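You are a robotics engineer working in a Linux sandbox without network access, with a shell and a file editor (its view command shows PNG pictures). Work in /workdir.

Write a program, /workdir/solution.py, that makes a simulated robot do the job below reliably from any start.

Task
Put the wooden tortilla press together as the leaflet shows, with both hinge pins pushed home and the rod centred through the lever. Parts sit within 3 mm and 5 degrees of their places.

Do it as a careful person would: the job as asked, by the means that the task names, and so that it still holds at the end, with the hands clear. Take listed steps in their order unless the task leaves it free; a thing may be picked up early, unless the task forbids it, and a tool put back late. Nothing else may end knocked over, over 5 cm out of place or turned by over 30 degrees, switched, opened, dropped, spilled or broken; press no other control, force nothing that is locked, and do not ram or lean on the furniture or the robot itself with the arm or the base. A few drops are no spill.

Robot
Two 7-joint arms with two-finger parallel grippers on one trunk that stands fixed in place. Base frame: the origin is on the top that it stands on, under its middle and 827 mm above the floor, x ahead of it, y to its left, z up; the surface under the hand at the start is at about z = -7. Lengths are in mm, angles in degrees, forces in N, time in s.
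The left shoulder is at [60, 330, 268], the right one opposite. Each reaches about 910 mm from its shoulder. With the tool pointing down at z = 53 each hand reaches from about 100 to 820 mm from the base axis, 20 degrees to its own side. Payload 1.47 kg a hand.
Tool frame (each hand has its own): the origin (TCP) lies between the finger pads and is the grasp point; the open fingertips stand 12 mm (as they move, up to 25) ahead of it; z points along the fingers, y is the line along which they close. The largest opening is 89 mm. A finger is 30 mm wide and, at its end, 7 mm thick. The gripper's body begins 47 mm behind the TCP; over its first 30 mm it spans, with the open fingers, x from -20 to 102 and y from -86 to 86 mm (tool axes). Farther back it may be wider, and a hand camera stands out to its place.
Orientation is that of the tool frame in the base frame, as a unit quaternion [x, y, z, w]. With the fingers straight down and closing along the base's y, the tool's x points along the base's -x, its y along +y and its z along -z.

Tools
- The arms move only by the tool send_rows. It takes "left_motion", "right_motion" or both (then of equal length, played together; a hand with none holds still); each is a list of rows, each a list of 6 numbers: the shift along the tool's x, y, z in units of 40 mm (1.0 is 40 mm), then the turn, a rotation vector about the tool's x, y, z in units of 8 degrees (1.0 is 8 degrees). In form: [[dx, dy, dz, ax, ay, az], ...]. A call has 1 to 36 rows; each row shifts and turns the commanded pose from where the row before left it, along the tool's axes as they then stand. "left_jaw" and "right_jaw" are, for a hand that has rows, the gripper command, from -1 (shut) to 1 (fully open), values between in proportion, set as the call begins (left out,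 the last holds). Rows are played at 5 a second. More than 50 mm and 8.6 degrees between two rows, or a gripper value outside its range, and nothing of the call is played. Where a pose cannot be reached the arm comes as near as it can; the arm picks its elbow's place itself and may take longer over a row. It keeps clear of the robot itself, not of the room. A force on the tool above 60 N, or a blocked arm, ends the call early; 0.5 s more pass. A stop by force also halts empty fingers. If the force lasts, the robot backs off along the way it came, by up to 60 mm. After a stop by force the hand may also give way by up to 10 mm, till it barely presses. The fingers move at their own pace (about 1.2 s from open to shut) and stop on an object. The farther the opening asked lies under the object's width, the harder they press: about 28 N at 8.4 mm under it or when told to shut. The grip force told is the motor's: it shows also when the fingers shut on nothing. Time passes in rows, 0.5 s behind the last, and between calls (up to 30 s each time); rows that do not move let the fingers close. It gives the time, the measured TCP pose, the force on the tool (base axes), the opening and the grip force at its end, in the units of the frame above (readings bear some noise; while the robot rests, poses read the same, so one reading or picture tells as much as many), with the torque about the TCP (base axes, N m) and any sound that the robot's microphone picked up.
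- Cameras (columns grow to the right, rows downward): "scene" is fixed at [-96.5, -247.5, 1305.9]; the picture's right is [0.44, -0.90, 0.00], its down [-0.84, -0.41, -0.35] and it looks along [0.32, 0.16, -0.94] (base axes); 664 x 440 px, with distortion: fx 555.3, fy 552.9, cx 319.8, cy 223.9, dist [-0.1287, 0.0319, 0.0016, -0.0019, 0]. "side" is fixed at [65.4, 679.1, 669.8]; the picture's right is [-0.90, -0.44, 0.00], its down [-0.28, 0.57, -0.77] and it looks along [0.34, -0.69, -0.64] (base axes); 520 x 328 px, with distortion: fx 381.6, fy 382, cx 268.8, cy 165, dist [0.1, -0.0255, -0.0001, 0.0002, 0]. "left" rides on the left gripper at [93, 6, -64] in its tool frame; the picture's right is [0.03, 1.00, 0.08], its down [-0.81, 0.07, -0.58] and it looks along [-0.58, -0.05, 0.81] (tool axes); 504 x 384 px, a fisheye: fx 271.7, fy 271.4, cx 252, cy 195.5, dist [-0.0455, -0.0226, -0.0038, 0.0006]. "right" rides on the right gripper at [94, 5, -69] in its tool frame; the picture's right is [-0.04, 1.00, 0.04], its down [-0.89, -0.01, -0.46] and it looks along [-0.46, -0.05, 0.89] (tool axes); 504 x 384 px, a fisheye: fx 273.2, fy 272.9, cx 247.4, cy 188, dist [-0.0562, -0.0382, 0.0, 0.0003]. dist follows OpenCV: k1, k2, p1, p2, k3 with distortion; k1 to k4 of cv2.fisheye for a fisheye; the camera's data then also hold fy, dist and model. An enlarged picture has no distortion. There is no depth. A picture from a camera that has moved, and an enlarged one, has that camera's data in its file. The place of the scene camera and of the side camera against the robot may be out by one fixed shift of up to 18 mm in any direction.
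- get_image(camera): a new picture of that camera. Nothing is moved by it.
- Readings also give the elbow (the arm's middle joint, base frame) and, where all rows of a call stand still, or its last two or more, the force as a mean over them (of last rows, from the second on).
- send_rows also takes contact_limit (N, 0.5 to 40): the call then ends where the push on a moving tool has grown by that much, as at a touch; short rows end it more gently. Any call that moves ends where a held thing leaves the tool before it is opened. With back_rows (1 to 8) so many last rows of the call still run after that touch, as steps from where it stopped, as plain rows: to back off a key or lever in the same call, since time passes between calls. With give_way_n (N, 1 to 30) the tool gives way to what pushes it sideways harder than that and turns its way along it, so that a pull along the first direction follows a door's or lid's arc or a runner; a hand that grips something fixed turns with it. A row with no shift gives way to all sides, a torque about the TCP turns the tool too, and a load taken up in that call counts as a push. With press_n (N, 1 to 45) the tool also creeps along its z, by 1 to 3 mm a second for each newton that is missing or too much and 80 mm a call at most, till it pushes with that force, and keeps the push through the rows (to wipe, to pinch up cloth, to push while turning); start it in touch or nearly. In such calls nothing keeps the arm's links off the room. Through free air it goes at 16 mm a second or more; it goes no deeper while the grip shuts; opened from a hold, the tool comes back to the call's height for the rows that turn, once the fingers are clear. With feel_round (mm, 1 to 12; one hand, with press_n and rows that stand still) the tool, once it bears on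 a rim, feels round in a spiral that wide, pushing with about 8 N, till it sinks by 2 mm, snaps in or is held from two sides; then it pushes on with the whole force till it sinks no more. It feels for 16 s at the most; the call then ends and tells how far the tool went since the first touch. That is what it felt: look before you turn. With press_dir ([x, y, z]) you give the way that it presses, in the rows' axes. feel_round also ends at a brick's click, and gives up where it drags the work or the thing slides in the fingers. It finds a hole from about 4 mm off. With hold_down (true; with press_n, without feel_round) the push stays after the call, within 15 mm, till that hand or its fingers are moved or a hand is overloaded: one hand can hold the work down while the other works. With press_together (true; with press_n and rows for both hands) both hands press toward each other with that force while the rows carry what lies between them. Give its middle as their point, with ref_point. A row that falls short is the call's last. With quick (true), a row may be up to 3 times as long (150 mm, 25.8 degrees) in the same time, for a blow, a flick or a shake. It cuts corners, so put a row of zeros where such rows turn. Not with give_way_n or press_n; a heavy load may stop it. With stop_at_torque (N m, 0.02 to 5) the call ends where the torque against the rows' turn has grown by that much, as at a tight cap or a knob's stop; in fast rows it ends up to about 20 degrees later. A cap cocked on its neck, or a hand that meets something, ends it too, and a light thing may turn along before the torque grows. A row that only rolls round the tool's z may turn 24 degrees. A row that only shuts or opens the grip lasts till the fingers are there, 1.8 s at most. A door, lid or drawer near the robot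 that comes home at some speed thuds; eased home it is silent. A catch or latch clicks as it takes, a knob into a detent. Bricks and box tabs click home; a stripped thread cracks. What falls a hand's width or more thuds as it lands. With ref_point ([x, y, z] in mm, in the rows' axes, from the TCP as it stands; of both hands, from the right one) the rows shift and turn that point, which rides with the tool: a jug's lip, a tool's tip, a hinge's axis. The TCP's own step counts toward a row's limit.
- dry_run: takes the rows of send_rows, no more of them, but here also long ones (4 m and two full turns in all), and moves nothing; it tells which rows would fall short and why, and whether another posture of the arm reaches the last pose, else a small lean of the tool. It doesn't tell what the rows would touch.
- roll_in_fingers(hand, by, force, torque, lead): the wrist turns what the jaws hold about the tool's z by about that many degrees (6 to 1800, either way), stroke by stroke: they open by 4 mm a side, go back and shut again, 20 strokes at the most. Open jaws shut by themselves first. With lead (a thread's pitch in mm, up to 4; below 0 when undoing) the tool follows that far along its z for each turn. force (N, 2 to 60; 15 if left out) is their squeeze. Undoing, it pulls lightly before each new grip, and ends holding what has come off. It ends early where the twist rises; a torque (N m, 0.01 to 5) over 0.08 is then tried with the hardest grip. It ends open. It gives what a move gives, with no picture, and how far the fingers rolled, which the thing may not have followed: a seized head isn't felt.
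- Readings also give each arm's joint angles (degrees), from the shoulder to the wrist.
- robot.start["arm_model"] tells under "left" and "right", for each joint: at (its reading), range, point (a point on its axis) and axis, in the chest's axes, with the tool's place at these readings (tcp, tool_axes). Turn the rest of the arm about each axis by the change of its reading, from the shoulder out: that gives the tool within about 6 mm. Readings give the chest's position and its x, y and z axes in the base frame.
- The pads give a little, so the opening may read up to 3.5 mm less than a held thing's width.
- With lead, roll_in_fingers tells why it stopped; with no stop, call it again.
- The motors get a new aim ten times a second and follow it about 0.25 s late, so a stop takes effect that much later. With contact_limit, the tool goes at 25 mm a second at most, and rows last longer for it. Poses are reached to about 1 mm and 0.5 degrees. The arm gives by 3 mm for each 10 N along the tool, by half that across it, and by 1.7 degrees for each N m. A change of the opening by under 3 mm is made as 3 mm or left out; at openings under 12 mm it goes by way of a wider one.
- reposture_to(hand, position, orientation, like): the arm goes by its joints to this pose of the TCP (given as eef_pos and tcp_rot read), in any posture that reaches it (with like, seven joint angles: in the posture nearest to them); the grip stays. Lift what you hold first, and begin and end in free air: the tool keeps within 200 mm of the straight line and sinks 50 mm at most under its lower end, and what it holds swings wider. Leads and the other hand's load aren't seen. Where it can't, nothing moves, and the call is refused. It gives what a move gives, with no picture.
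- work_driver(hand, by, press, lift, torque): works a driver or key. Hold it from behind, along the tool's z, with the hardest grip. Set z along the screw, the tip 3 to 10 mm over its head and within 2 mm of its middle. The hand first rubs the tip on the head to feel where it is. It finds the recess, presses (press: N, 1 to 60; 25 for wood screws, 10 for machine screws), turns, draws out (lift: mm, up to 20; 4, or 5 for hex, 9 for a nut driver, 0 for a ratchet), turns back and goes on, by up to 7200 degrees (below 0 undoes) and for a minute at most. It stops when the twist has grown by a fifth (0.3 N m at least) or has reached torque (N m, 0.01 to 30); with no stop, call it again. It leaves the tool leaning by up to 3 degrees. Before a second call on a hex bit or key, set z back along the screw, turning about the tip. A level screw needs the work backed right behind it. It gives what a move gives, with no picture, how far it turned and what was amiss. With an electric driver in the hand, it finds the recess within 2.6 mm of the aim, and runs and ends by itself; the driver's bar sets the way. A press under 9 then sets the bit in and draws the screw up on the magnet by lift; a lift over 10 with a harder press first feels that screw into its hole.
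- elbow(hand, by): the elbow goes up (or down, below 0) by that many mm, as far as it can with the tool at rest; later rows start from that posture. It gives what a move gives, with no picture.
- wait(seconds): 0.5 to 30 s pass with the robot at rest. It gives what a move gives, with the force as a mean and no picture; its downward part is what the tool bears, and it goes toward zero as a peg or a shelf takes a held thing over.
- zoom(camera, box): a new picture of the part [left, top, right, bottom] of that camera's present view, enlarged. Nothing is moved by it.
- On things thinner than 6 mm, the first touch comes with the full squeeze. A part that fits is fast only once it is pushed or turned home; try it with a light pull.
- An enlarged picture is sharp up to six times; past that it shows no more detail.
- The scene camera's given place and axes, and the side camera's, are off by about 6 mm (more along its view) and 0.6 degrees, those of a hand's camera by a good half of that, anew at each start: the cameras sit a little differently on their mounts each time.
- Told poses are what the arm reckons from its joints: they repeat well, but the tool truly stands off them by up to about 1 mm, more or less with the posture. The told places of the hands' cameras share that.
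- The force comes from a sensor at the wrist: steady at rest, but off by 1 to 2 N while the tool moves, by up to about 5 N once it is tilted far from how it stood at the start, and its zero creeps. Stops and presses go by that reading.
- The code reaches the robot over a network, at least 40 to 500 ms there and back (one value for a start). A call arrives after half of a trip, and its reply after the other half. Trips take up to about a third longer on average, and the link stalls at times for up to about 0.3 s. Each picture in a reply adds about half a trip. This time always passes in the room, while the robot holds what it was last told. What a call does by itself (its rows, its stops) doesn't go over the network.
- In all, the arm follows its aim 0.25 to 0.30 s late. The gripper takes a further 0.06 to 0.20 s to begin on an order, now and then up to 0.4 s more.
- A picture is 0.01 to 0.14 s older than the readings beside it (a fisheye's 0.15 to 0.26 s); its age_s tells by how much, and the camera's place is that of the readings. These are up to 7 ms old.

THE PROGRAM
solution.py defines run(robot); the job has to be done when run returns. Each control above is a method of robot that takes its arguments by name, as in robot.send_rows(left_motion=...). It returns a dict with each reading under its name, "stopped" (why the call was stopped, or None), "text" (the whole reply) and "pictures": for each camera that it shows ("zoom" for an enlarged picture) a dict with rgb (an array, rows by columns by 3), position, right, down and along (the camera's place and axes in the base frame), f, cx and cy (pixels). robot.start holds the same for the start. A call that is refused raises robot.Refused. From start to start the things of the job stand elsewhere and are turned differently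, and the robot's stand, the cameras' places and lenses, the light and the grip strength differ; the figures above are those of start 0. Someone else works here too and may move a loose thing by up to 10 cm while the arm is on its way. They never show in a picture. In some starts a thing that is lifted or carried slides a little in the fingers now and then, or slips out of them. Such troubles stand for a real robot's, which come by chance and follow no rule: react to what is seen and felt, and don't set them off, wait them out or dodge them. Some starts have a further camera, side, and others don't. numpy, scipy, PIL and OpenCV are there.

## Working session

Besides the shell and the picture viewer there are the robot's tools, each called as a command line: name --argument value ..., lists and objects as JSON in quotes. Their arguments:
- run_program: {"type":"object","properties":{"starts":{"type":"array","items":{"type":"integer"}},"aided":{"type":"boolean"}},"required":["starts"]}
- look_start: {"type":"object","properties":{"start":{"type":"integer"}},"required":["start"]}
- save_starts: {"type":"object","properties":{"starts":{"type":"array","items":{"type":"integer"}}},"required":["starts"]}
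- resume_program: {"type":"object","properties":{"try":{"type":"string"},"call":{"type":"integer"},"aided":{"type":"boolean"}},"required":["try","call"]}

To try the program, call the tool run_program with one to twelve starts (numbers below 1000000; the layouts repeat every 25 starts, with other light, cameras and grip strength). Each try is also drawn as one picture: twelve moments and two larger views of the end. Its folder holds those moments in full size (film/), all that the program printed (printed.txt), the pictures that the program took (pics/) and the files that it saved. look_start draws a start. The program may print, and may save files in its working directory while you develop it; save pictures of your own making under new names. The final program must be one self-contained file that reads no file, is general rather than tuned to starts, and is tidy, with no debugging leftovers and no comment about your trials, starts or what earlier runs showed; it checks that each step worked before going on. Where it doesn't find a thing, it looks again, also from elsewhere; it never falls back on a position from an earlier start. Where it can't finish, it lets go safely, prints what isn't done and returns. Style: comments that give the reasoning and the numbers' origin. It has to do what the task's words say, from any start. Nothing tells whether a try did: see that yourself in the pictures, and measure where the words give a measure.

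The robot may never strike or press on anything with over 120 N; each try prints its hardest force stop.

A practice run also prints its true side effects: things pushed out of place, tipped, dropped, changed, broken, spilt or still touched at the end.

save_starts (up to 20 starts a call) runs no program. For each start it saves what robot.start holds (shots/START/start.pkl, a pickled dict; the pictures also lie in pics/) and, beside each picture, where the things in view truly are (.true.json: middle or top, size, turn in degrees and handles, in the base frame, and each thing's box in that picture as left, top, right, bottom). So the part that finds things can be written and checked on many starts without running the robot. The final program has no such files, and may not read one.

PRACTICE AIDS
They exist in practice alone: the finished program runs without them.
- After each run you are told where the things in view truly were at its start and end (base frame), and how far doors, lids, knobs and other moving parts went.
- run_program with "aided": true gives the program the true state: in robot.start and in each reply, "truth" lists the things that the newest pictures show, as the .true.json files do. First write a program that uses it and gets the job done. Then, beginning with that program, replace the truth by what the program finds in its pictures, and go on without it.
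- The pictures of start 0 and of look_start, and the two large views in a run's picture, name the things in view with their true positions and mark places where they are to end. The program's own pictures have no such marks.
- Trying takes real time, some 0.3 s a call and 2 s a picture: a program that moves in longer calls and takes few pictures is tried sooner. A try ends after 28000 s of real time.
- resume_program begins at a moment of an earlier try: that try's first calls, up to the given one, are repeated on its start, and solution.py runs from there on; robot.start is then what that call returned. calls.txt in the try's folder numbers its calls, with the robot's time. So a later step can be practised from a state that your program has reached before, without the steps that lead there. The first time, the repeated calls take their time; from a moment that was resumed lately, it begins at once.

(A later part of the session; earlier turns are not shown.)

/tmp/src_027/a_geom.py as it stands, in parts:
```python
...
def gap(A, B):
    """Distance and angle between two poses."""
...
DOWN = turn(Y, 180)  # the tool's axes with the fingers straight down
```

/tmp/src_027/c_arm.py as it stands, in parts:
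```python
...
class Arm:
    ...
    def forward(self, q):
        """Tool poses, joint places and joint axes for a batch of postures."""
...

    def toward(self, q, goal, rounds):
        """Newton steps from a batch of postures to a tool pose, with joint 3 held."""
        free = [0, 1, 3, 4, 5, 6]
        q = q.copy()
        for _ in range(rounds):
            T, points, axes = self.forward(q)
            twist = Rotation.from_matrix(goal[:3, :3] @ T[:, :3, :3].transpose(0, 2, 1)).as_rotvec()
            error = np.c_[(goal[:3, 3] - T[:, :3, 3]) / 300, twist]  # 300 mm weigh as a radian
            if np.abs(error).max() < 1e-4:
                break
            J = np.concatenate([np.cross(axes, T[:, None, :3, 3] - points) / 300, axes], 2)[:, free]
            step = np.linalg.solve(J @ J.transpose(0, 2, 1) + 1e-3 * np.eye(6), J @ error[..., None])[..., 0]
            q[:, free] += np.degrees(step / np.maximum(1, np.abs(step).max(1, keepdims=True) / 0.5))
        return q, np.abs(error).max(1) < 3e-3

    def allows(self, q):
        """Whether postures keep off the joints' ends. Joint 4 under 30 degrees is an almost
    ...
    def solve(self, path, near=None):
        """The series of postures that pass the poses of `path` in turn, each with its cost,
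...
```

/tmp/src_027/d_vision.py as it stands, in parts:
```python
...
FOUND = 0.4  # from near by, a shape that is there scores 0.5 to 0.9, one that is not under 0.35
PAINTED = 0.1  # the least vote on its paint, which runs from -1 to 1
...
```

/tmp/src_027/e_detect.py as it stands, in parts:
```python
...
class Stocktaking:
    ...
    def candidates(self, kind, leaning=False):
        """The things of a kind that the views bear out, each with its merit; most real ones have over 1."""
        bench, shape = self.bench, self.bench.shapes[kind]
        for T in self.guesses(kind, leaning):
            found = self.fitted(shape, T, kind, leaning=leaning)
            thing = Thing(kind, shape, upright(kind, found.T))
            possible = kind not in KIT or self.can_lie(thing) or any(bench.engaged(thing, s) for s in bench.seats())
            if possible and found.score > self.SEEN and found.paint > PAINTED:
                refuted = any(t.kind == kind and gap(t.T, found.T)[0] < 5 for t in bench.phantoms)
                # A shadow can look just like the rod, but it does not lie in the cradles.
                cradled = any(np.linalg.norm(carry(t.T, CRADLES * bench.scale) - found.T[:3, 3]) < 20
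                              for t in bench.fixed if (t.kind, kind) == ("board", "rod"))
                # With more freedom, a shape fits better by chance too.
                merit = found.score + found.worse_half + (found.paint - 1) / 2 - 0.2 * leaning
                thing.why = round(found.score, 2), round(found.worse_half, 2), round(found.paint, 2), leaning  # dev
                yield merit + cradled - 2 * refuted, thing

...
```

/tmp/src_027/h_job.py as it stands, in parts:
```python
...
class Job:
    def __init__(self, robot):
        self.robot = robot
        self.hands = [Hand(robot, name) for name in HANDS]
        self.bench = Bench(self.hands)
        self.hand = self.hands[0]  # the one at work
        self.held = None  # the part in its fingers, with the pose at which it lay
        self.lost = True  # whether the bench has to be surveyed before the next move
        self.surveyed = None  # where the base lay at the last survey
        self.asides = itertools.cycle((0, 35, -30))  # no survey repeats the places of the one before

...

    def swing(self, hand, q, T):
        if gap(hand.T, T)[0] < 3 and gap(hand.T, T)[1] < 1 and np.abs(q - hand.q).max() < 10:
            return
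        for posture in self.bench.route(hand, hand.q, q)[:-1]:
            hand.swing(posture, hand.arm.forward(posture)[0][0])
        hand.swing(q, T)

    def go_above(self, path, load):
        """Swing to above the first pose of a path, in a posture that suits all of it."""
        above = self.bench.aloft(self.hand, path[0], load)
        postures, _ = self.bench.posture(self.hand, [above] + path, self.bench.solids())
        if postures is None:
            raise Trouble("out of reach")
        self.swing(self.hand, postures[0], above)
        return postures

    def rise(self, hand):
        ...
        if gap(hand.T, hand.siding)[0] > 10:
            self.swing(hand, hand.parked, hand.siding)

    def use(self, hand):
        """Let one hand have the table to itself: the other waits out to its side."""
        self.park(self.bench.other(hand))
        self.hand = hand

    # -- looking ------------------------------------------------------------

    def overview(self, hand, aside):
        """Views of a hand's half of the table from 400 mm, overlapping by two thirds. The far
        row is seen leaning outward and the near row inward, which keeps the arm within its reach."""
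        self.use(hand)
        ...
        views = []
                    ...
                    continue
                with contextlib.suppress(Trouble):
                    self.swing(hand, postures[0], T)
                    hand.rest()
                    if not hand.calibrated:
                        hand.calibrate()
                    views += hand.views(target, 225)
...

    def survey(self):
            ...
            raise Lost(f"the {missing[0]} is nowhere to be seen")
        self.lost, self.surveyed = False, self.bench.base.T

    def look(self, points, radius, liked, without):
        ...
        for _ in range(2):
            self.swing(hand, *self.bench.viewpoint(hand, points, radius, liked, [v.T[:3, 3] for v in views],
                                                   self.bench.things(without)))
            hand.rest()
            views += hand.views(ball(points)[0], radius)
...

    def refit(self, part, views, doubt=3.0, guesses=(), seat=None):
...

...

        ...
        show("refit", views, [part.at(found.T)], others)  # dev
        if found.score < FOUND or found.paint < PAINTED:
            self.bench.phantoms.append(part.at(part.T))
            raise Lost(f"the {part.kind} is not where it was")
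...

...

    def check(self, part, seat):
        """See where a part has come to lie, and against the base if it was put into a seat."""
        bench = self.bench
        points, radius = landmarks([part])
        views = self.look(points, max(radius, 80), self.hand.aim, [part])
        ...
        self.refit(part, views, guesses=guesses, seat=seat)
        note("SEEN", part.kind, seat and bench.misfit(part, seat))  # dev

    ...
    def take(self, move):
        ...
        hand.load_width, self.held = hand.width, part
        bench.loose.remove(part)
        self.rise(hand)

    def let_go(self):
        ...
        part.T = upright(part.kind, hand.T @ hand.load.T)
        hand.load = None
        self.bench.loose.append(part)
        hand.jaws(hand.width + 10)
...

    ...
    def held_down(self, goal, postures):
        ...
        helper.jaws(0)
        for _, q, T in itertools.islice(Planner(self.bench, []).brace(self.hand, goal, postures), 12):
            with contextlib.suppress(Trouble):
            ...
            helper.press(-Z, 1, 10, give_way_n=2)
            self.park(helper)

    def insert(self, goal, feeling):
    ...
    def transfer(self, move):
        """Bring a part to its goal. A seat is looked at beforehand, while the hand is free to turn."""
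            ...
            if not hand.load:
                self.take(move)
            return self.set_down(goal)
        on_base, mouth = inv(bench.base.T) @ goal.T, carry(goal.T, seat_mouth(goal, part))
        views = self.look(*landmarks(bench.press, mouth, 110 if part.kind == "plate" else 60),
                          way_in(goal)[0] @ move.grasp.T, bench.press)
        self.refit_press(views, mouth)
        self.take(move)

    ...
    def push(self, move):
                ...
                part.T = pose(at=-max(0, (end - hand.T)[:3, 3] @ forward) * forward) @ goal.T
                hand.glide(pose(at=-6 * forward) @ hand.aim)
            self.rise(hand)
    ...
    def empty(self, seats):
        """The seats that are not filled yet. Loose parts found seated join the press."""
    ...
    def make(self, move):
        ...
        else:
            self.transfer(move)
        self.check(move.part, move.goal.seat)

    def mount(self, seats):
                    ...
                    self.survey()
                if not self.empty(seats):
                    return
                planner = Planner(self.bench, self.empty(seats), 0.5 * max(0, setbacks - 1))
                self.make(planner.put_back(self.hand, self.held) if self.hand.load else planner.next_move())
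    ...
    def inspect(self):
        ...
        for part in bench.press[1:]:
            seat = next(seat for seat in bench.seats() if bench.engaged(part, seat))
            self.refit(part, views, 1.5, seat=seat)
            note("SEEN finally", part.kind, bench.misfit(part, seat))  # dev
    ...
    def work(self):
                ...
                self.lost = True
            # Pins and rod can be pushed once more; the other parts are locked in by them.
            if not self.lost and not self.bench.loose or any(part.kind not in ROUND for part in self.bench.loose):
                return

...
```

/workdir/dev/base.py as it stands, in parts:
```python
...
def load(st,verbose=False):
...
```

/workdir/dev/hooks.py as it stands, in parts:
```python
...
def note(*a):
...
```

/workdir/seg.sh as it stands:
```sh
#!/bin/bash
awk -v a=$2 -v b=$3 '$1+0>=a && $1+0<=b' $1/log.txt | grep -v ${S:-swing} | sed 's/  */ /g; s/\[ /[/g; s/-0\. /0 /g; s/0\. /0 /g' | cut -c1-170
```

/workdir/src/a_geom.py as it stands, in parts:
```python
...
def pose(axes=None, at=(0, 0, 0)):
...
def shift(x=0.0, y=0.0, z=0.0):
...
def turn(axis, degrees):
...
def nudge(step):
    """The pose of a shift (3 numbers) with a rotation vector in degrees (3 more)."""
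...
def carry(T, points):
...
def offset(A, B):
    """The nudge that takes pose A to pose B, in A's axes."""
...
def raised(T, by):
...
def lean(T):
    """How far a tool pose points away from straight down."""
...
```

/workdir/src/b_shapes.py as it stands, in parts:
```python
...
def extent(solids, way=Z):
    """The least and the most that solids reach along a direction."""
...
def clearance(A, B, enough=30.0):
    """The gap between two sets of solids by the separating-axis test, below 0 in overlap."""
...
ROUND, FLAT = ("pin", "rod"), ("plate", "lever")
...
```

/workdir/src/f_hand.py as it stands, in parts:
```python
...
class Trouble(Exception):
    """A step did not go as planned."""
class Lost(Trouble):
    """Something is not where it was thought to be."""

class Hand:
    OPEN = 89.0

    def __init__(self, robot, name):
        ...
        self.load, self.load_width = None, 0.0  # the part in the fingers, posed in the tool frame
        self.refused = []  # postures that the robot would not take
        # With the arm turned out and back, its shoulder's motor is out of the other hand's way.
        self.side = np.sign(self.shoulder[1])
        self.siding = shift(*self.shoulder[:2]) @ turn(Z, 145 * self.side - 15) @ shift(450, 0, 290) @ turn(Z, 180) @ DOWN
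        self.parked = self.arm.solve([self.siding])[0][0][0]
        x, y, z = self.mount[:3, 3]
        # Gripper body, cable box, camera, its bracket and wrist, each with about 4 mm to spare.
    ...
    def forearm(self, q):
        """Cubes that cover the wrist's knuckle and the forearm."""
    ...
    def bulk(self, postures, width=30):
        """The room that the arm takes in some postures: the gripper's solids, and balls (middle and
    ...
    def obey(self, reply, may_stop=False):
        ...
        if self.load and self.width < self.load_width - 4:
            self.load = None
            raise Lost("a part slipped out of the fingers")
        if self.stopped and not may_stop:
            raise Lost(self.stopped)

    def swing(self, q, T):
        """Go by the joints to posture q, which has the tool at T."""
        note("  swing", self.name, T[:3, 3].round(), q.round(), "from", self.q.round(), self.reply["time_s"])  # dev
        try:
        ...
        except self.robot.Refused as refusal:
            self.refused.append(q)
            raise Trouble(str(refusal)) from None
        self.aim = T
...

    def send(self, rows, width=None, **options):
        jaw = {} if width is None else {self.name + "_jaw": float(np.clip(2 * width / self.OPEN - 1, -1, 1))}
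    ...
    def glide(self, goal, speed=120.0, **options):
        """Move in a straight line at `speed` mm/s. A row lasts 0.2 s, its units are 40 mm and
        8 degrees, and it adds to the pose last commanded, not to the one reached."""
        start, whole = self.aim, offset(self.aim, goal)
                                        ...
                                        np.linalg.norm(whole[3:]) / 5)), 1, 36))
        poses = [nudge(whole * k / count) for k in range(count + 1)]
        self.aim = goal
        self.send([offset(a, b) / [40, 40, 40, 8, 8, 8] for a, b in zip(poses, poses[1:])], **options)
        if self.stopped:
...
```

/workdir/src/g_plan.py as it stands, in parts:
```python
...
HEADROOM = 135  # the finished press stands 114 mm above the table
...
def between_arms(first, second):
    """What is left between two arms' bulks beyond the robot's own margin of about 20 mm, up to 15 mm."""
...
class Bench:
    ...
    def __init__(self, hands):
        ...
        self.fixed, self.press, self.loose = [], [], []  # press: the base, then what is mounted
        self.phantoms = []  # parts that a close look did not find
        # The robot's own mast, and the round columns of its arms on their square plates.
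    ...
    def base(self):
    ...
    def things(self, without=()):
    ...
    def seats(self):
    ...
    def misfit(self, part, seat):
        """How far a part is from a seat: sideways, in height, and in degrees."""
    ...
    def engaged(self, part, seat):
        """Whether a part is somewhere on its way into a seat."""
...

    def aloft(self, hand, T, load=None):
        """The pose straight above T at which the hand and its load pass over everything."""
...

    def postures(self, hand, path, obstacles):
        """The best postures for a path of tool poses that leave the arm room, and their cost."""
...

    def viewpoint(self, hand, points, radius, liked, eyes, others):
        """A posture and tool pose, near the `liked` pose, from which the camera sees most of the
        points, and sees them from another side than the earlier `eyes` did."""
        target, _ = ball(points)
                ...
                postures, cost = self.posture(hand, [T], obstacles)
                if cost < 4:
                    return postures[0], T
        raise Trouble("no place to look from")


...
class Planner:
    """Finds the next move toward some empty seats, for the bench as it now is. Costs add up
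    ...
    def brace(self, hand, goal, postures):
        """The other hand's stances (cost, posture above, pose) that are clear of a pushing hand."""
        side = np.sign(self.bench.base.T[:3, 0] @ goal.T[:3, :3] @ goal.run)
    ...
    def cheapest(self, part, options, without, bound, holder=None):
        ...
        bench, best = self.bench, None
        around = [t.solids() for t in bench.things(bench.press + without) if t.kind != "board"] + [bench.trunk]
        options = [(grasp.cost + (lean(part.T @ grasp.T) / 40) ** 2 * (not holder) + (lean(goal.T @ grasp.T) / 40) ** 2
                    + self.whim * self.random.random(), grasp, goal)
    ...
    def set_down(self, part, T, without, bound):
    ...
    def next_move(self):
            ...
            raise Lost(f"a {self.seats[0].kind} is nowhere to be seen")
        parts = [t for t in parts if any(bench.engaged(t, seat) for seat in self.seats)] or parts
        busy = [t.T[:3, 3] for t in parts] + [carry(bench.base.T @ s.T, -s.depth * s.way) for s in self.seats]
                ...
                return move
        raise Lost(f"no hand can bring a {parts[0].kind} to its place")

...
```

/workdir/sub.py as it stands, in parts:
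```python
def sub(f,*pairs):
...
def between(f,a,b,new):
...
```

View /workdir/v/a.jpg

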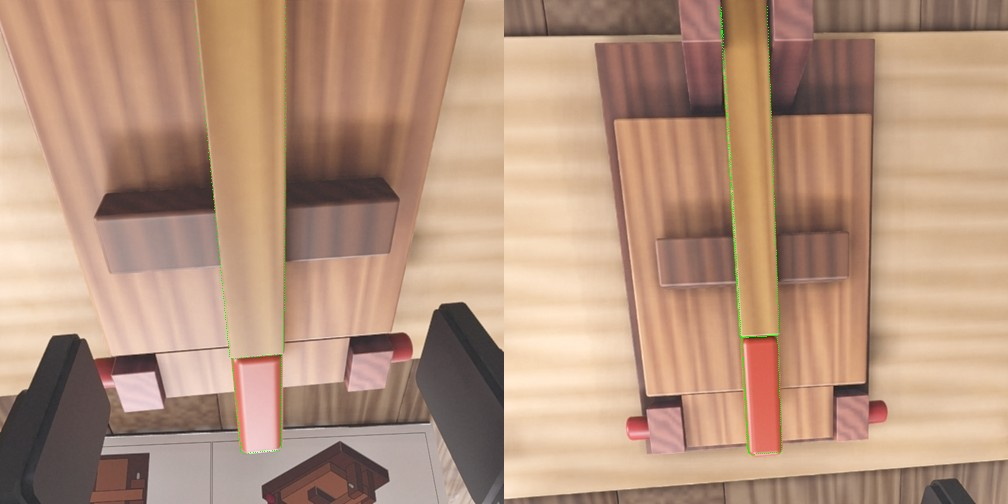

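```bash
cd /workdir && grep -E "survey pic|cand rod|refit rod" runs/027_start2/log.txt | sed 's/  */ /g' | tail -24; cat dev/v_at.py dev/t_re.py; N=$(grep "survey pic" runs/027_start2/log.txt | sed -n 3p | awk '{print $NF}'); cd dev; python v_at.py 027_start2 $N 516 34 -1
```

```text
2539 survey pic 99
2583 cand rod 1 0.62 0.47 0.36 1.0 True [149.17 283.98 24.09] [ 0.62 -0. 0.79]
2583 cand rod 0 0.54 0.55 -0.01 1.0 False [514.73 34.73 3.32] [0.02 0. 1. ]
2663 refit rod 2 0.0 1.0 [-47.86 -0.26 -2.21 -1.07 -0.02 -1.39]
2736 survey pic 102
2777 cand rod 1 0.56 0.63 0.25 0.36 False [144.37 309.65 7.59] [0. 0. 1.]
2777 cand rod 0 0.53 0.57 -0.04 1.0 False [ 95.36 268.04 -1.96] [0. 0. 1.]
2892 survey pic 103
2925 cand rod 1 0.58 0.59 -0.02 1.0 False [ 95.77 267.89 -1.92] [0. 0. 1.]
2925 cand rod 0 0.51 0.48 0.23 1.0 True [ 131.38 -322.13 34.03] [-0.91 -0. 0.41]
3039 survey pic 104
3073 cand rod 1 0.6 0.6 0.04 0.92 False [140.72 348.14 7.46] [0. 0. 1.]
3073 cand rod 0 0.51 0.55 -0.04 1.0 False [ 95.43 267.97 -1.78] [0. 0. 1.]
3190 survey pic 105
3226 cand rod 1 0.63 0.67 0.27 0.39 False [144.13 312.06 7.58] [0. 0. 1.]
3226 cand rod 0 0.53 0.57 -0.04 1.0 False [ 94.36 268.51 -3.66] [-0.01 0. 1. ]
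3355 survey pic 106
3389 cand rod 1 0.62 0.62 -0.0 0.99 False [515.97 34.78 -0.87] [0. 0. 1.]
3389 cand rod 0 0.6 0.51 0.28 1.0 True [ 131.62 -323.21 33.72] [ 0.91 -0. 0.41]
3436 refit rod 2 0.79 1.0 [ 0.29 -0.68 -0.47 0. -0.06 1. ]
3448 refit rod 3 0.78 1.0 [-0.34 0.27 -0.7 -0. -0.05 -0.02]
3495 refit rod 2 0.53 0.99 [ 1.14 -0.86 -0.74 0. 0.01 -1.43]
3541 refit rod 2 0.81 0.5 [-0.58 0.12 -0.93 -0. 0. 0.24]
3562 refit rod 4 0.99 1.0 [-0.01 -0.05 0. -0. -0. 0.03]
exec(open('/workdir/dev/base.py').read())
def crops(V,p,r=45,things=(),others=(),most=8):
    ims=[]
    for v in V:
        if not v.shows(np.array([p]))[0]: continue
        u=v.pixels(np.array(p));h=int(r*v.f/np.linalg.norm(v.T[:3,3]-p));im=np.pad(overlay(v,things,others,2),((2*h,2*h),(2*h,2*h),(0,0)))
        x,y=(2*u).astype(int)+2*h;ims.append(cv2.resize(im[y-2*h:y+2*h,x-2*h:x+2*h],(250,250),interpolation=cv2.INTER_CUBIC))
    ims=ims[:most];ims+=[ims[0]*0]*(-len(ims)%4)
    return np.vstack([np.hstack(ims[i:i+4]) for i in range(0,len(ims),4)])[...,::-1]
if __name__=='__main__':
    V,Th,O,s=loadf(sys.argv[1],int(sys.argv[2]));a=list(map(float,sys.argv[3:]))
    cv2.imwrite('v/a.jpg',crops(V,a[:3],*a[3:]))
exec(open('/workdir/dev/base.py').read())
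L=[];note=lambda *a:L.append(a)
class R: pass
def redo(run,n):
    D=pickle.load(open(f'/workdir/runs/{run}/f{n:03d}.pkl','rb'));V,Th,O,s=loadf(run,n)
    r=R();r.start=pickle.load(open(f'/workdir/runs/{run}/start.pkl','rb'));j=Job(r);b=j.bench
    b.scale,b.shapes,b.table,b.press=s,make_shapes(s),D['table'],Th
    ov=[];i=0
    for k in D['sizes']: ov.append(V[i:i+k]);i+=k
    L.clear();S=Stocktaking(b,ov);miss=S.run()
    return j,S,miss,D.get('truth')
if __name__=='__main__':
  for a in sys.argv[1:]:
    run,n=a.split(':');t=time.time();j,S,miss,tr=redo(run,int(n));print(a,'missing',miss,round(time.time()-t),'s')
    for l in L:
        if 'cand' in l[0] and l[1] in KIT:
            e=min([np.linalg.norm(l[-2]-x['centre']) for x in tr or [] if KIND.get(x['name'])==l[1]],default=-1)
            if os.environ.get('ALL') or l[2]>0 and not 0<=e<4.5 or l[2]<=0 and 0<=e<4.5 or l[7] and l[2]>0: print(*l[1:],'err',round(e,1))
    pickle.dump((j.bench.scale,j.bench.table,[(t.kind,t.T) for t in j.bench.things() if t.kind!='stand']),open(f'/workdir/v/stock_{run}_{n}.pkl','wb'))
```

View /workdir/v/a.jpg

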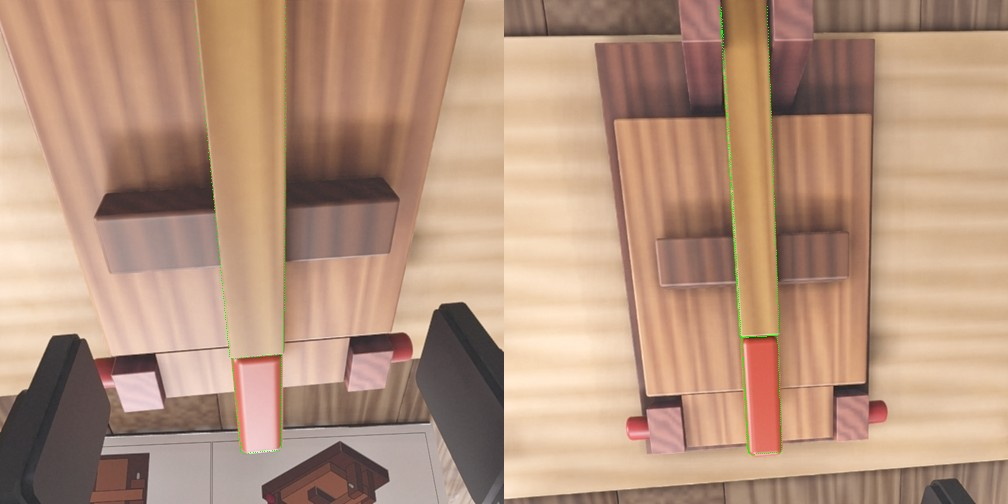

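```bash
cd /workdir && python dev/v_at.py 027_start2 102 516 34 -1 80
```

```text
(no output)
```

View /workdir/v/a.jpg

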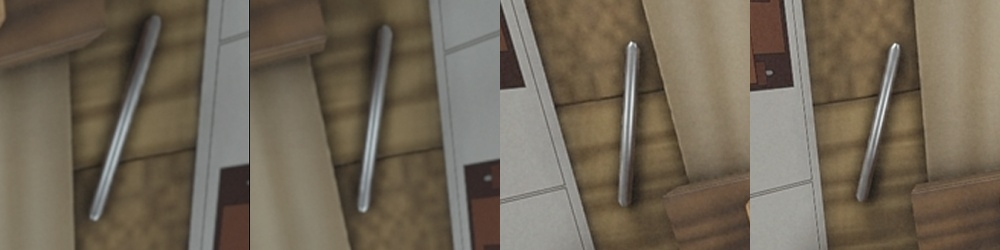

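```bash
cd /workdir && S='-E swing|pic|jaws|glance' ./seg.sh runs/027_start6 1895 2180 | sed 's/err \[[^]]*\]/&/; s/the force on the tool changed.*mu[ch]*/STOP/' | cut -c1-135 | awk 'NR<4 || NR>13'
```

```text
1897 refit press 2 0.73 [-0.16 -1.15 -0.07 0 0 -0.02]
1897 base alone 0.89 [0.02 0.26 0.18 0 0 0.01]
1899 level 1.02 [0.67 -0.23 0 0 0 0.17] free 1.01 [0.66 -0.19 0.23 0 0 0.18]
1974 glide l [0.2 0 -120.7 0 0 0 ] err [0.2 0.24 1.74 0 -0.09 0.13] F [-0.6 0.7 -0.8] w 7.0 None 970.8
1987 in hand rod 0.68 0.999 [0.04 -0.17 3.55 0.01 1.04 0.82]
1989 refit press 1 0.68 [0.68 -0.2 0 0 0 -0.04]
1995 glide l [0 15.6 53.6 0 -1. -0.8] err [-0.79 0.03 0.8 -0.3 0.15 0.13] F [-0.8 0.2 -0.2] w 7.0 None 981.0
1999 in hand rod 0.79 1.0 [0.09 0.01 1.45 0 -0.37 -0.1 ]
2001 glide l [-4.2 -0.1 -1.4 0 0.4 0.1] err [-0.26 -0.26 1.08 -0.03 0.15 -0.09] F [-0.8 -0.4 -0.2] w 7.0 None 983.7
2008 glide l [-34.1 -0.4 0.4 0 0 0 ] err [22.91 0.58 0.66 -0.04 0.16 -0.02] F [-0.9 0.2 -0.7] w 7.0 d): STOP 986.2
2023 glide l [-22.9 -0.3 0.3 0 0 0 ] err [5.9 0.81 0.53 0.21 0.06 -0.08] F [-0.7 0.2 -0.8] w 7.0 nd): STOP 990.1
2032 glide l [28.2 0.4 -0.3 0 0 0 ] err [-0.59 0.27 0.94 -0.15 -0.23 0.03] F [-0.5 0.1 -0.3] w 7.0 None 992.8
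2034 glide l [0 0 -1.8 0 0 0 ] err [-0.82 -0.58 0.59 -0.15 -0.23 0.03] F [-0.5 -0.1 -0.3] w 7.0 None 993.8
2040 glide l [-34.1 -0.4 0.4 0 0 0 ] err [25.51 0.72 0.74 -0.15 -0.23 0.03] F [-0.4 1.8 -0.3] w 7.0 d): STOP 996.1
2048 glide l [-25.5 -0.3 0.3 0 0 0 ] err [21.1 0.2 0.92 0.04 0.09 0.08] F [-0.5 2. 0.1] w 7.0 d): STOP 998.1
2052 glide l [13. 0.2 -0.2 0 0 0 ] err [0.23 -0.18 0.68 0.04 0.09 0.08] F [-0.5 0 -0.4] w 7.0 None 999.8
2054 glide l [0 0 3.6 0 0 0 ] err [0.07 -0.47 0.58 0.12 0 0.09] F [-0.4 0 -0.1] w 7.0 None 1000.8
2069 glide l [-34.1 -0.4 0.4 0 0 0 ] err [0.85 0.4 0.13 0.04 0.09 0.08] F [-0.8 0.5 -0.7] w 7.0 nd): STOP 1006.0
2075 glide l [-0.3 0 -35. 0 0 0 ] err [1.13 0.14 0.1 0.12 -0.02 -0.07] F [-0.7 0.3 0 ] w 16.6 None 1008.5
2076 glide l [-0.2 -5.8 -21.7 0 0 0 ] err [0.94 0.28 0.14 -0.05 0 0 ] F [-0.4 0.4 -0.1] w 16.6 None 1009.5
2089 refit press 2 0.43 [4. -1.55 -0.03 0 0 0.98]
2089 base alone 0.76 [-0.07 0.36 0.16 0 0 0.1 ]
2089 level 0.41 [-0.67 -0.36 0 0 0 0.87] free 0.63 [-0.25 -1.27 2.86 0 -1.44 0.59]
2089 refit rod 2 0.63 0.11 [-0.6 -2.47 4.96 0 -1.5 1.76]
2089 SEEN rod [49.57 2.86 1.55]
2094 MOVE rod left 0.69 [254.63 53.51 99.14] -> [243.04 -54.76 80.43] True lean 1 0 [-58.91 0 17.33] [-1. 0 -0.] 0
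2103 glide l [0 0 51.4 0 0 0 ] err [-0.04 -0.19 1.03 0.02 0.16 0.2 ] F [-0.6 0.4 -0.4] w 0.0 None 1028.5
2107 glide l [-56.5 1.7 1.8 0 0 0 ] err [49.05 -0.98 -1.54 -0.07 0.09 0.2 ] F [-0.8 1.1 0.3] w 0.0 d): STOP 1030.3
2110 glide l [6. -0.2 -0.2 0 0 0 ] err [-0.14 -0.14 1.28 0.02 0.16 0.2 ] F [-0.5 0.6 -0.5] w 0.0 None 1031.3
2112 glide l [0 0 -51.4 0 0 0 ] err [0.21 -0.59 1.22 -0.07 0.09 0.2 ] F [-0.6 0.4 -0.4] w 0.0 None 1032.6
2127 refit press 2 0.45 [0.47 -0.53 -1.07 0 0 0.06]
2128 base alone 0.69 [0.23 0.49 0.64 0 0 0.14]
2128 level 0.24 [-1. -1.43 0 0 0 -0.82] free 0.61 [-1.25 1.46 -5. 0 -2.41 -1.58]
2128 refit rod 2 0.61 0.89 [-3.89 2.77 -6.97 0 -2.41 -1.38]
2128 SEEN rod [53.91 5. 2.88]
2132 MOVE rod left 0.88 [259.64 56.54 89.84] -> [242.93 -55.71 80 ] True lean 2 0 [-58.91 0 17.33] [-1. 0 -0.] 0
2141 glide l [0 0 60.4 0 0 0 ] err [0.22 0.51 0.59 0.19 -0.26 0.07] F [-0.6 0.4 -0.2] w 0.0 None 1056.0
2159 glide l [-60.8 -2.7 -6.8 0 0 0 ] err [0.83 -0.01 -1.28 0.19 -0.26 0.07] F [-0.6 0.3 -0.3] w 0.0 None 1061.9
2161 glide l [6. 0.3 0.7 0 0 0 ] err [1.3 0.36 -0.84 0.19 -0.26 0 ] F [-0.7 0.6 0.6] w 0.0 None 1062.8
2163 glide l [0 0 -54.3 0 0 0 ] err [0.91 -0.4 -1.17 0.19 -0.26 0.07] F [-0.6 0.4 -0.2] w 0.0 None 1064.2
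2176 refit press 2 0.61 [0.13 -0.22 -0.04 0 0 0.12]
2176 base alone 0.83 [0.2 0.14 0.11 0 0 -0.14]
2177 level 0.84 [0.03 0.79 0 0 0 -0.36] free 0.85 [0 0.85 -0.36 0 0 -0.43]
2177 refit rod 2 0.84 0.71 [-0.41 0.68 0.15 0 0 -0.39]
2177 SEEN rod [1.4 0 0.36]
```

```bash
cd /workdir && python - <<'E'
from sub import *
# ---- hand
sub('src/f_hand.py',
('''class Hand:
''','''class NoWay(Trouble):
    """An arm cannot get somewhere."""


def rows_between(start, end, count):
    """Rows for a straight move; their units are 40 mm and 8 degrees."""
    poses = [nudge(offset(start, end) * k / count) for k in range(count + 1)]
    return [(offset(a, b) / [40, 40, 40, 8, 8, 8]).tolist() for a, b in zip(poses, poses[1:])]


class Hand:
'''),
('''        self.refused = []  # postures that the robot would not take
        # With the arm turned out and back, its shoulder's motor is out of the other hand's way.
        self.side = np.sign(self.shoulder[1])
        self.siding = shift(*self.shoulder[:2]) @ turn(Z, 145 * self.side - 15) @ shift(450, 0, 290) @ turn(Z, 180) @ DOWN
        self.parked = self.arm.solve([self.siding])[0][0][0]
''','''        self.refused = []  # tool poses that turned out to be of no use
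        self.side = np.sign(self.shoulder[1])
        # Turned out and back so far that the shoulder's motor, which is on each arm's left, is out of the way.
        self.parked = np.array([15 * self.side - 145, -6, 0, 113, 0, 73, 0])
'''),
('''    def swing(self, q, T):
        """Go by the joints to posture q, which has the tool at T."""
''','''    def swing(self, q):
        """Go by the joints to a posture."""
        T = self.arm.tool_at(q)
'''),
('''            self.refused.append(q)
            raise Trouble(str(refusal)) from None''','''            raise NoWay(str(refusal)) from None'''),
('''            self.load = None
            raise Lost("a part''','''            self.load = None
            note("SLIP at", self.T[:3, 3])  # dev
            raise Lost("a part'''),
('''    def send(self, rows''','''    def reaches(self, path):
        """Whether the robot would pass some poses in straight lines from here."""
        rows = [row for start, end in zip([self.aim] + path, path) for row in rows_between(start, end, 6)]
        reply = self.robot.dry_run(**{self.name + "_motion": rows})
        if "short" in reply["text"]: note("  DRY", reply["text"][-150:])  # dev
        return self.name + " hand would fall short" not in reply

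    def send(self, rows'''),
('''        """Move in a straight line at `speed` mm/s. A row lasts 0.2 s, its units are 40 mm and
        8 degrees, and it adds to the pose last commanded, not to the one reached."""''',
'''        """Move in a straight line at `speed` mm/s. A row lasts 0.2 s, and it adds to the pose
        last commanded, not to the one reached."""'''),
('''        poses = [nudge(whole * k / count) for k in range(count + 1)]
        self.aim = goal
        self.send([offset(a, b) / [40, 40, 40, 8, 8, 8] for a, b in zip(poses, poses[1:])], **options)''',
'''        self.aim = goal
        self.send(rows_between(start, goal, count), **options)'''))
sub('src/c_arm.py',('''    def toward(self''','''    def tool_at(self, q):
        return self.forward(q)[0][0]

    def toward(self'''))
# ---- plan
between('src/g_plan.py','    def postures(self, hand','    def viewpoint(','''    def inward(self, point):
        """The shortest way from a point to over the board's middle part. The table ends with the board."""
        board, = [t for t in self.fixed if t.kind == "board"]
        along = carry(inv(board.T), point)[0]
        return (np.clip(along, -270, 270) - along) * board.T[:3, 0]

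    def postures(self, hand, path, obstacles):
        """The series of postures for a path of tool poses that leave the arm room, each with its cost."""
        if any(max(gap(path[0], T)) < 5 for T in hand.refused):
            return
        for postures, cost in hand.arm.solve(path, hand.q):
            if min(clearance(hand.forearm(q), obstacles) for q in postures) > 3:
                room = between_arms(hand.bulk(postures), self.parked[hand])
                if room > -10:  # the robot mostly allows that much less than is reckoned here
                    yield postures, cost + (max(0, 4 - room) / 5) ** 2

    def posture(self, hand, path, obstacles):
        return next(self.postures(hand, path, obstacles), (None, np.inf))

''')
sub('src/g_plan.py',
('''    def viewpoint(self, hand, points, radius, liked, eyes, others):
        """A posture and tool pose, near the `liked` pose, from which the camera sees most of the
        points, and sees them from another side than the earlier `eyes` did."""''',
'''    def viewpoints(self, hand, points, radius, liked, eyes, others):
        """Postures, with the tool near the `liked` pose, from which the camera sees most of the points,
        and sees them from another side than the earlier `eyes` did; the best first."""'''),
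('''                if cost < 4:
                    return postures[0], T
        raise Trouble("no place to look from")
''','''                if cost < 4 and between_arms(hand.bulk(postures, hand.width), self.parked[hand]) > 5:
                    yield postures[0]


class Route:
    """Finds the postures to pass so that an arm's swing meets nothing."""

    STEPS = np.array([4, 4, 4, 4, 7, 7, 12])  # degrees of each joint that move the hand by about 40 mm
    random = np.random.default_rng(0)

    def __init__(self, bench, hand, end):
        other = bench.other(hand)
        self.bench, self.hand, self.end = bench, hand, end
        self.obstacles, self.other = bench.solids(), other.bulk(other.q, other.width)
        wanted = 15, 12, HEADROOM, -15, 0  # but the way need not be much better than its ends
        self.least = np.min([wanted, self.margins(hand.q), self.margins(end)], 0) - (2, 3, 12, 15, 25)

    def margins(self, q):
        """The room to things and to the other arm, the height, how upright the tool is, and how far in its load."""
        bench, hand, T = self.bench, self.hand, self.hand.arm.tool_at(q)
        solids = hand.solids(T, hand.width, hand.load)
        return (clearance(np.r_[solids, hand.forearm(q)], self.obstacles, 15),
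                between_arms(hand.bulk(q, hand.width), self.other), extent(solids)[0] - bench.table,
                -lean(T), -np.linalg.norm(bench.inward(T[:3, 3])) if hand.load else 0)

    def advance(self, first, last):
        """The posture up to which the way from one to another is free. The robot refuses a
        swing that strays by about 200 mm from the straight line, or sags by 50."""
        path = np.linspace(first, last, int((np.abs(last - first) / self.STEPS).max()) + 2)
        tcp = self.hand.arm.forward(path)[0][:, :3, 3]
        for k in range(1, len(path)):
            strays = np.linalg.norm(tcp[:k + 1] - np.linspace(tcp[0], tcp[k], k + 1), axis=1).max() > 150
            if strays or tcp[:k, 2].min() < tcp[[0, k], 2].min() - 35 or (self.margins(path[k]) < self.least).any():
                return path[k - 1]
        return last

    def somewhere(self, spread):
        """A random posture about the straight way, with the hand above everything."""
        arm = self.hand.arm
        while True:
            q = self.hand.q + self.random.random() * (self.end - self.hand.q)
            q += spread * self.STEPS * self.random.normal(size=7)
            T = arm.tool_at(q)
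            T = max(T, raised(self.bench.aloft(self.hand, T, self.hand.load), 25), key=lambda T: T[2, 3])
            (q,), (reached,) = arm.toward(q[None], T, 8)
            if reached and arm.allows(q):
                return q
            spread += 0.1

    def grown(self):
        """Ways grow from both ends, one toward a random posture and the other after it, till they meet."""
        onward, backward = trees = [[self.hand.q]], [[self.end]]
        for k in range(600):
            aim = self.somewhere(min(0.3 + k / 25, 7))
            for tree in trees[::(-1) ** k]:
                way = min(tree, key=lambda way: np.linalg.norm((way[-1] - aim) / self.STEPS))
                aim = self.advance(way[-1], aim)
                tree.append(way + [aim])
            if onward[-1][-1] is backward[-1][-1]:
                if k > 20: note("  route took", k)  # dev
                return onward[-1] + backward[-1][-2::-1]
        raise NoWay("no free way for the arm")

    def postures(self):
        """The way, with all corners cut that can be."""
        if self.advance(self.hand.q, self.end) is self.end:
            return [self.end]
        way, kept = self.grown(), [0]
        while kept[-1] < len(way) - 1:
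            kept.append(next((k for k in range(len(way) - 1, kept[-1] + 1, -1)
                              if self.advance(way[kept[-1]], way[k]) is way[k]), kept[-1] + 1))
        return [way[k] for k in kept[1:]]
'''),
('''        """The other hand's stances (cost, posture above, pose) that are clear of a pushing hand."""''',
 '''        """The other hand's stances (cost, posture above, tool pose) that are clear of a pushing hand."""'''),
('''        around = [t.solids() for t in bench.things(bench.press + without) if t.kind != "board"] + [bench.trunk]
''','''        around = [bench.trunk] + [t.solids() for t in bench.things(bench.press + without)
                                  if t.kind != "board" and not bench.seat_of(t)]
'''),
('''    def aloft(self, hand, T''','''    def seat_of(self, part):
        return next((seat for seat in self.seats() if self.engaged(part, seat)), None)

    def aloft(self, hand, T'''),
('''        parts = [t for t in parts if any(bench.engaged(t, seat) for seat in self.seats)] or parts''','''        parts = list(filter(bench.seat_of, parts)) or parts'''),
('''        raise Lost(f"no hand can bring''','''        bench.doubted += parts
        raise Lost(f"no hand can bring'''),
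('self.phantoms = []  # parts that a close look did not find','self.doubted = []  # parts that a close look did not find, or that lay where no hand gets'),
)
# ---- job
between('src/h_job.py','    def swing(self, hand, q, T):','    # -- looking','''    def swing(self, hand, q):
        """Go to a posture; tells whether there was a way."""
        try:
            if np.abs(q - hand.q).max() > 12 or max(gap(hand.T, hand.arm.tool_at(q))) > 2:
                for posture in Route(self.bench, hand, q).postures():
                    hand.swing(posture)
        except NoWay:
            note("  NOWAY", hand.name, hand.q.round(), q.round(), traceback.format_exc()[-40:-1])  # dev
            return False
        return True

    def go_above(self, path, load):
        """Swing to above the first pose of a path, in a posture that suits all of it."""
        bench, hand = self.bench, self.hand
        above = bench.aloft(hand, path[0], load)
        for postures, _ in itertools.islice(bench.postures(hand, [above] + path, bench.solids()), 4):
            if self.swing(hand, postures[0]) and hand.reaches(path):
                return postures
        hand.refused.append(above)
        raise NoWay("out of reach")

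    def rise(self, hand):
        above = self.bench.aloft(hand, hand.aim, hand.load)
        if above[2, 3] > hand.aim[2, 3] + 3:
            hand.glide(above)

    def lift(self):
        """Lift the load; where there is room, slanting away from the table's edge, lest it fall over that."""
        bench, hand = self.bench, self.hand
        inward = bench.inward(hand.aim[:3, 3])
        path = list(np.linspace(raised(hand.aim, 8), pose(at=inward) @ bench.aloft(hand, hand.aim, hand.load), 16))
        solids = np.concatenate([hand.solids(T, hand.width, hand.load) for T in path])
        if np.linalg.norm(inward) > 20 and clearance(solids, bench.solids(), 5) > 4 and hand.reaches(path[::15]):
            hand.glide(path[0])
            hand.glide(path[-1])
        self.rise(hand)

    def use(self, hand):
        """Let one hand have the table to itself: the other waits out to its side."""
        def park(hand):
            self.rise(hand)
            return self.swing(hand, hand.parked)

        other = self.bench.other(hand)
        if not park(other) and not (park(hand) and park(other)):  # it may be hemmed in
            raise NoWay("an arm cannot get out of the way")
        self.hand = hand

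''')
sub('src/h_job.py',
('''                if postures is None:
                    continue
                with contextlib.suppress(Trouble):
                    self.swing(hand, postures[0], T)
''','''                if postures is not None and self.swing(hand, postures[0]):
'''),
('''            self.swing(hand, *self.bench.viewpoint(hand, points, radius, liked, [v.T[:3, 3] for v in views],
                                                   self.bench.things(without)))
''','''            places = self.bench.viewpoints(hand, points, radius, liked, [view.T[:3, 3] for view in views],
                                           self.bench.things(without))
            if not any(self.swing(hand, q) for q in itertools.islice(places, 8)):
                raise NoWay("no place to look from")
'''),
('''        if found.score < FOUND or found.paint < PAINTED:
            self.bench.phantoms.append''','''        if found.score < FOUND or found.paint < PAINTED - 0.6 * (found.score > 0.6):  # glare may wash it out
            self.bench.doubted.append'''),
('''        bench.loose.remove(part)
        self.rise(hand)
''','''        bench.loose.remove(part)
'''),
('''            with contextlib.suppress(Trouble):
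                self.swing(helper, q, self.bench.aloft(helper, T))
                break
        else:
            raise Trouble("the other hand cannot hold the press")''','''            if self.swing(helper, q) and helper.reaches([T]):
                break
        else:
            self.hand.refused.append(self.hand.arm.tool_at(postures[0]))
            raise NoWay("the other hand cannot hold the press")'''),
('Planner(self.bench, []).brace(self.hand, goal, postures), 12)','Planner(self.bench, []).brace(self.hand, goal, postures), 8)'),
('            self.park(helper)\n','            self.use(self.hand)\n'),
('''                self.take(move)
            return self.set_down(goal)''','''                self.take(move)
                self.lift()
            return self.set_down(goal)'''),
('''        self.take(move)

        def aim(''','''        self.take(move)
        if part.kind in FLAT and (bench.misfit(part, goal.seat) < (7, 2.5, 5)).all():  # it only needs a shove
            hand.glide(bench.base.T @ on_base @ inv(hand.load.T), 4, contact_limit=4)
            return self.let_go()
        self.lift()

        def aim('''),
('''            seat = next(seat for seat in bench.seats() if bench.engaged(part, seat))
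''','''            seat = bench.seat_of(part)
'''),
('''            # Pins and rod can be pushed once more; the other parts are locked in by them.
            if not self.lost and not self.bench.loose or any(part.kind not in ROUND for part in self.bench.loose):
''','''            # Pins, rod and lever can be set right; the other parts are locked in by them.
            loose = {part.kind for part in self.bench.loose}
            if not self.lost and not loose or loose - {*ROUND, "lever"}:
'''),
('''            self.transfer(move)
        self.check(move.part, move.goal.seat)
''','''            self.transfer(move)
'''),
('''                if not self.empty(seats):
                    return
''','''                if self.unseen:
                    self.check(self.unseen)
                if not self.empty(seats):
                    return
'''),
('''        self.lost = True  # whether''','''        self.unseen = None  # a part that has been moved and not looked at since
        self.lost = True  # whether'''),
('self.lost, self.surveyed = False, self.bench.base.T','self.lost, self.unseen, self.surveyed = False, None, self.bench.base.T'),
('''    def check(self, part, seat):
        """See where a part has come to lie, and against the base if it was put into a seat."""
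        bench = self.bench
''','''    def check(self, part):
        """See where a part has come to lie, and against the base if it was put into a seat."""
        bench, seat = self.bench, self.bench.seat_of(part)
        self.use(self.hand)
'''),
('''        note("SEEN", part.kind''','''        self.unseen = None
        note("SEEN", part.kind'''),
('''        hand.load = None
        self.bench.loose.append(part)''','''        hand.load, self.unseen = None, part
        self.bench.loose.append(part)'''),
('''                hand.glide(pose(at=-6 * forward) @ hand.aim)''','''                self.unseen = part
                hand.glide(pose(at=-6 * forward) @ hand.aim)'''),
)
sub('src/e_detect.py',('any(bench.engaged(thing, s) for s in bench.seats())','bench.seat_of(thing)'))
E
grep -n "self.lost" src/h_job.py
```

```text
42:        self.lost = True  # whether the bench has to be surveyed before the next move
130:        self.lost, self.unseen, self.surveyed = False, None, self.bench.base.T
194:        self.lost |= gap(self.surveyed, bench.base.T)[0] > 5  # the board and all on it may have slid along
447:                if self.lost and not self.hand.load:  # a load would be in the camera's way, and is put back first
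457:                setbacks, self.lost = setbacks + 1, self.lost or isinstance(trouble, Lost)
486:                self.lost = True
489:            if not self.lost and not loose or loose - {*ROUND, "lever"}:
```

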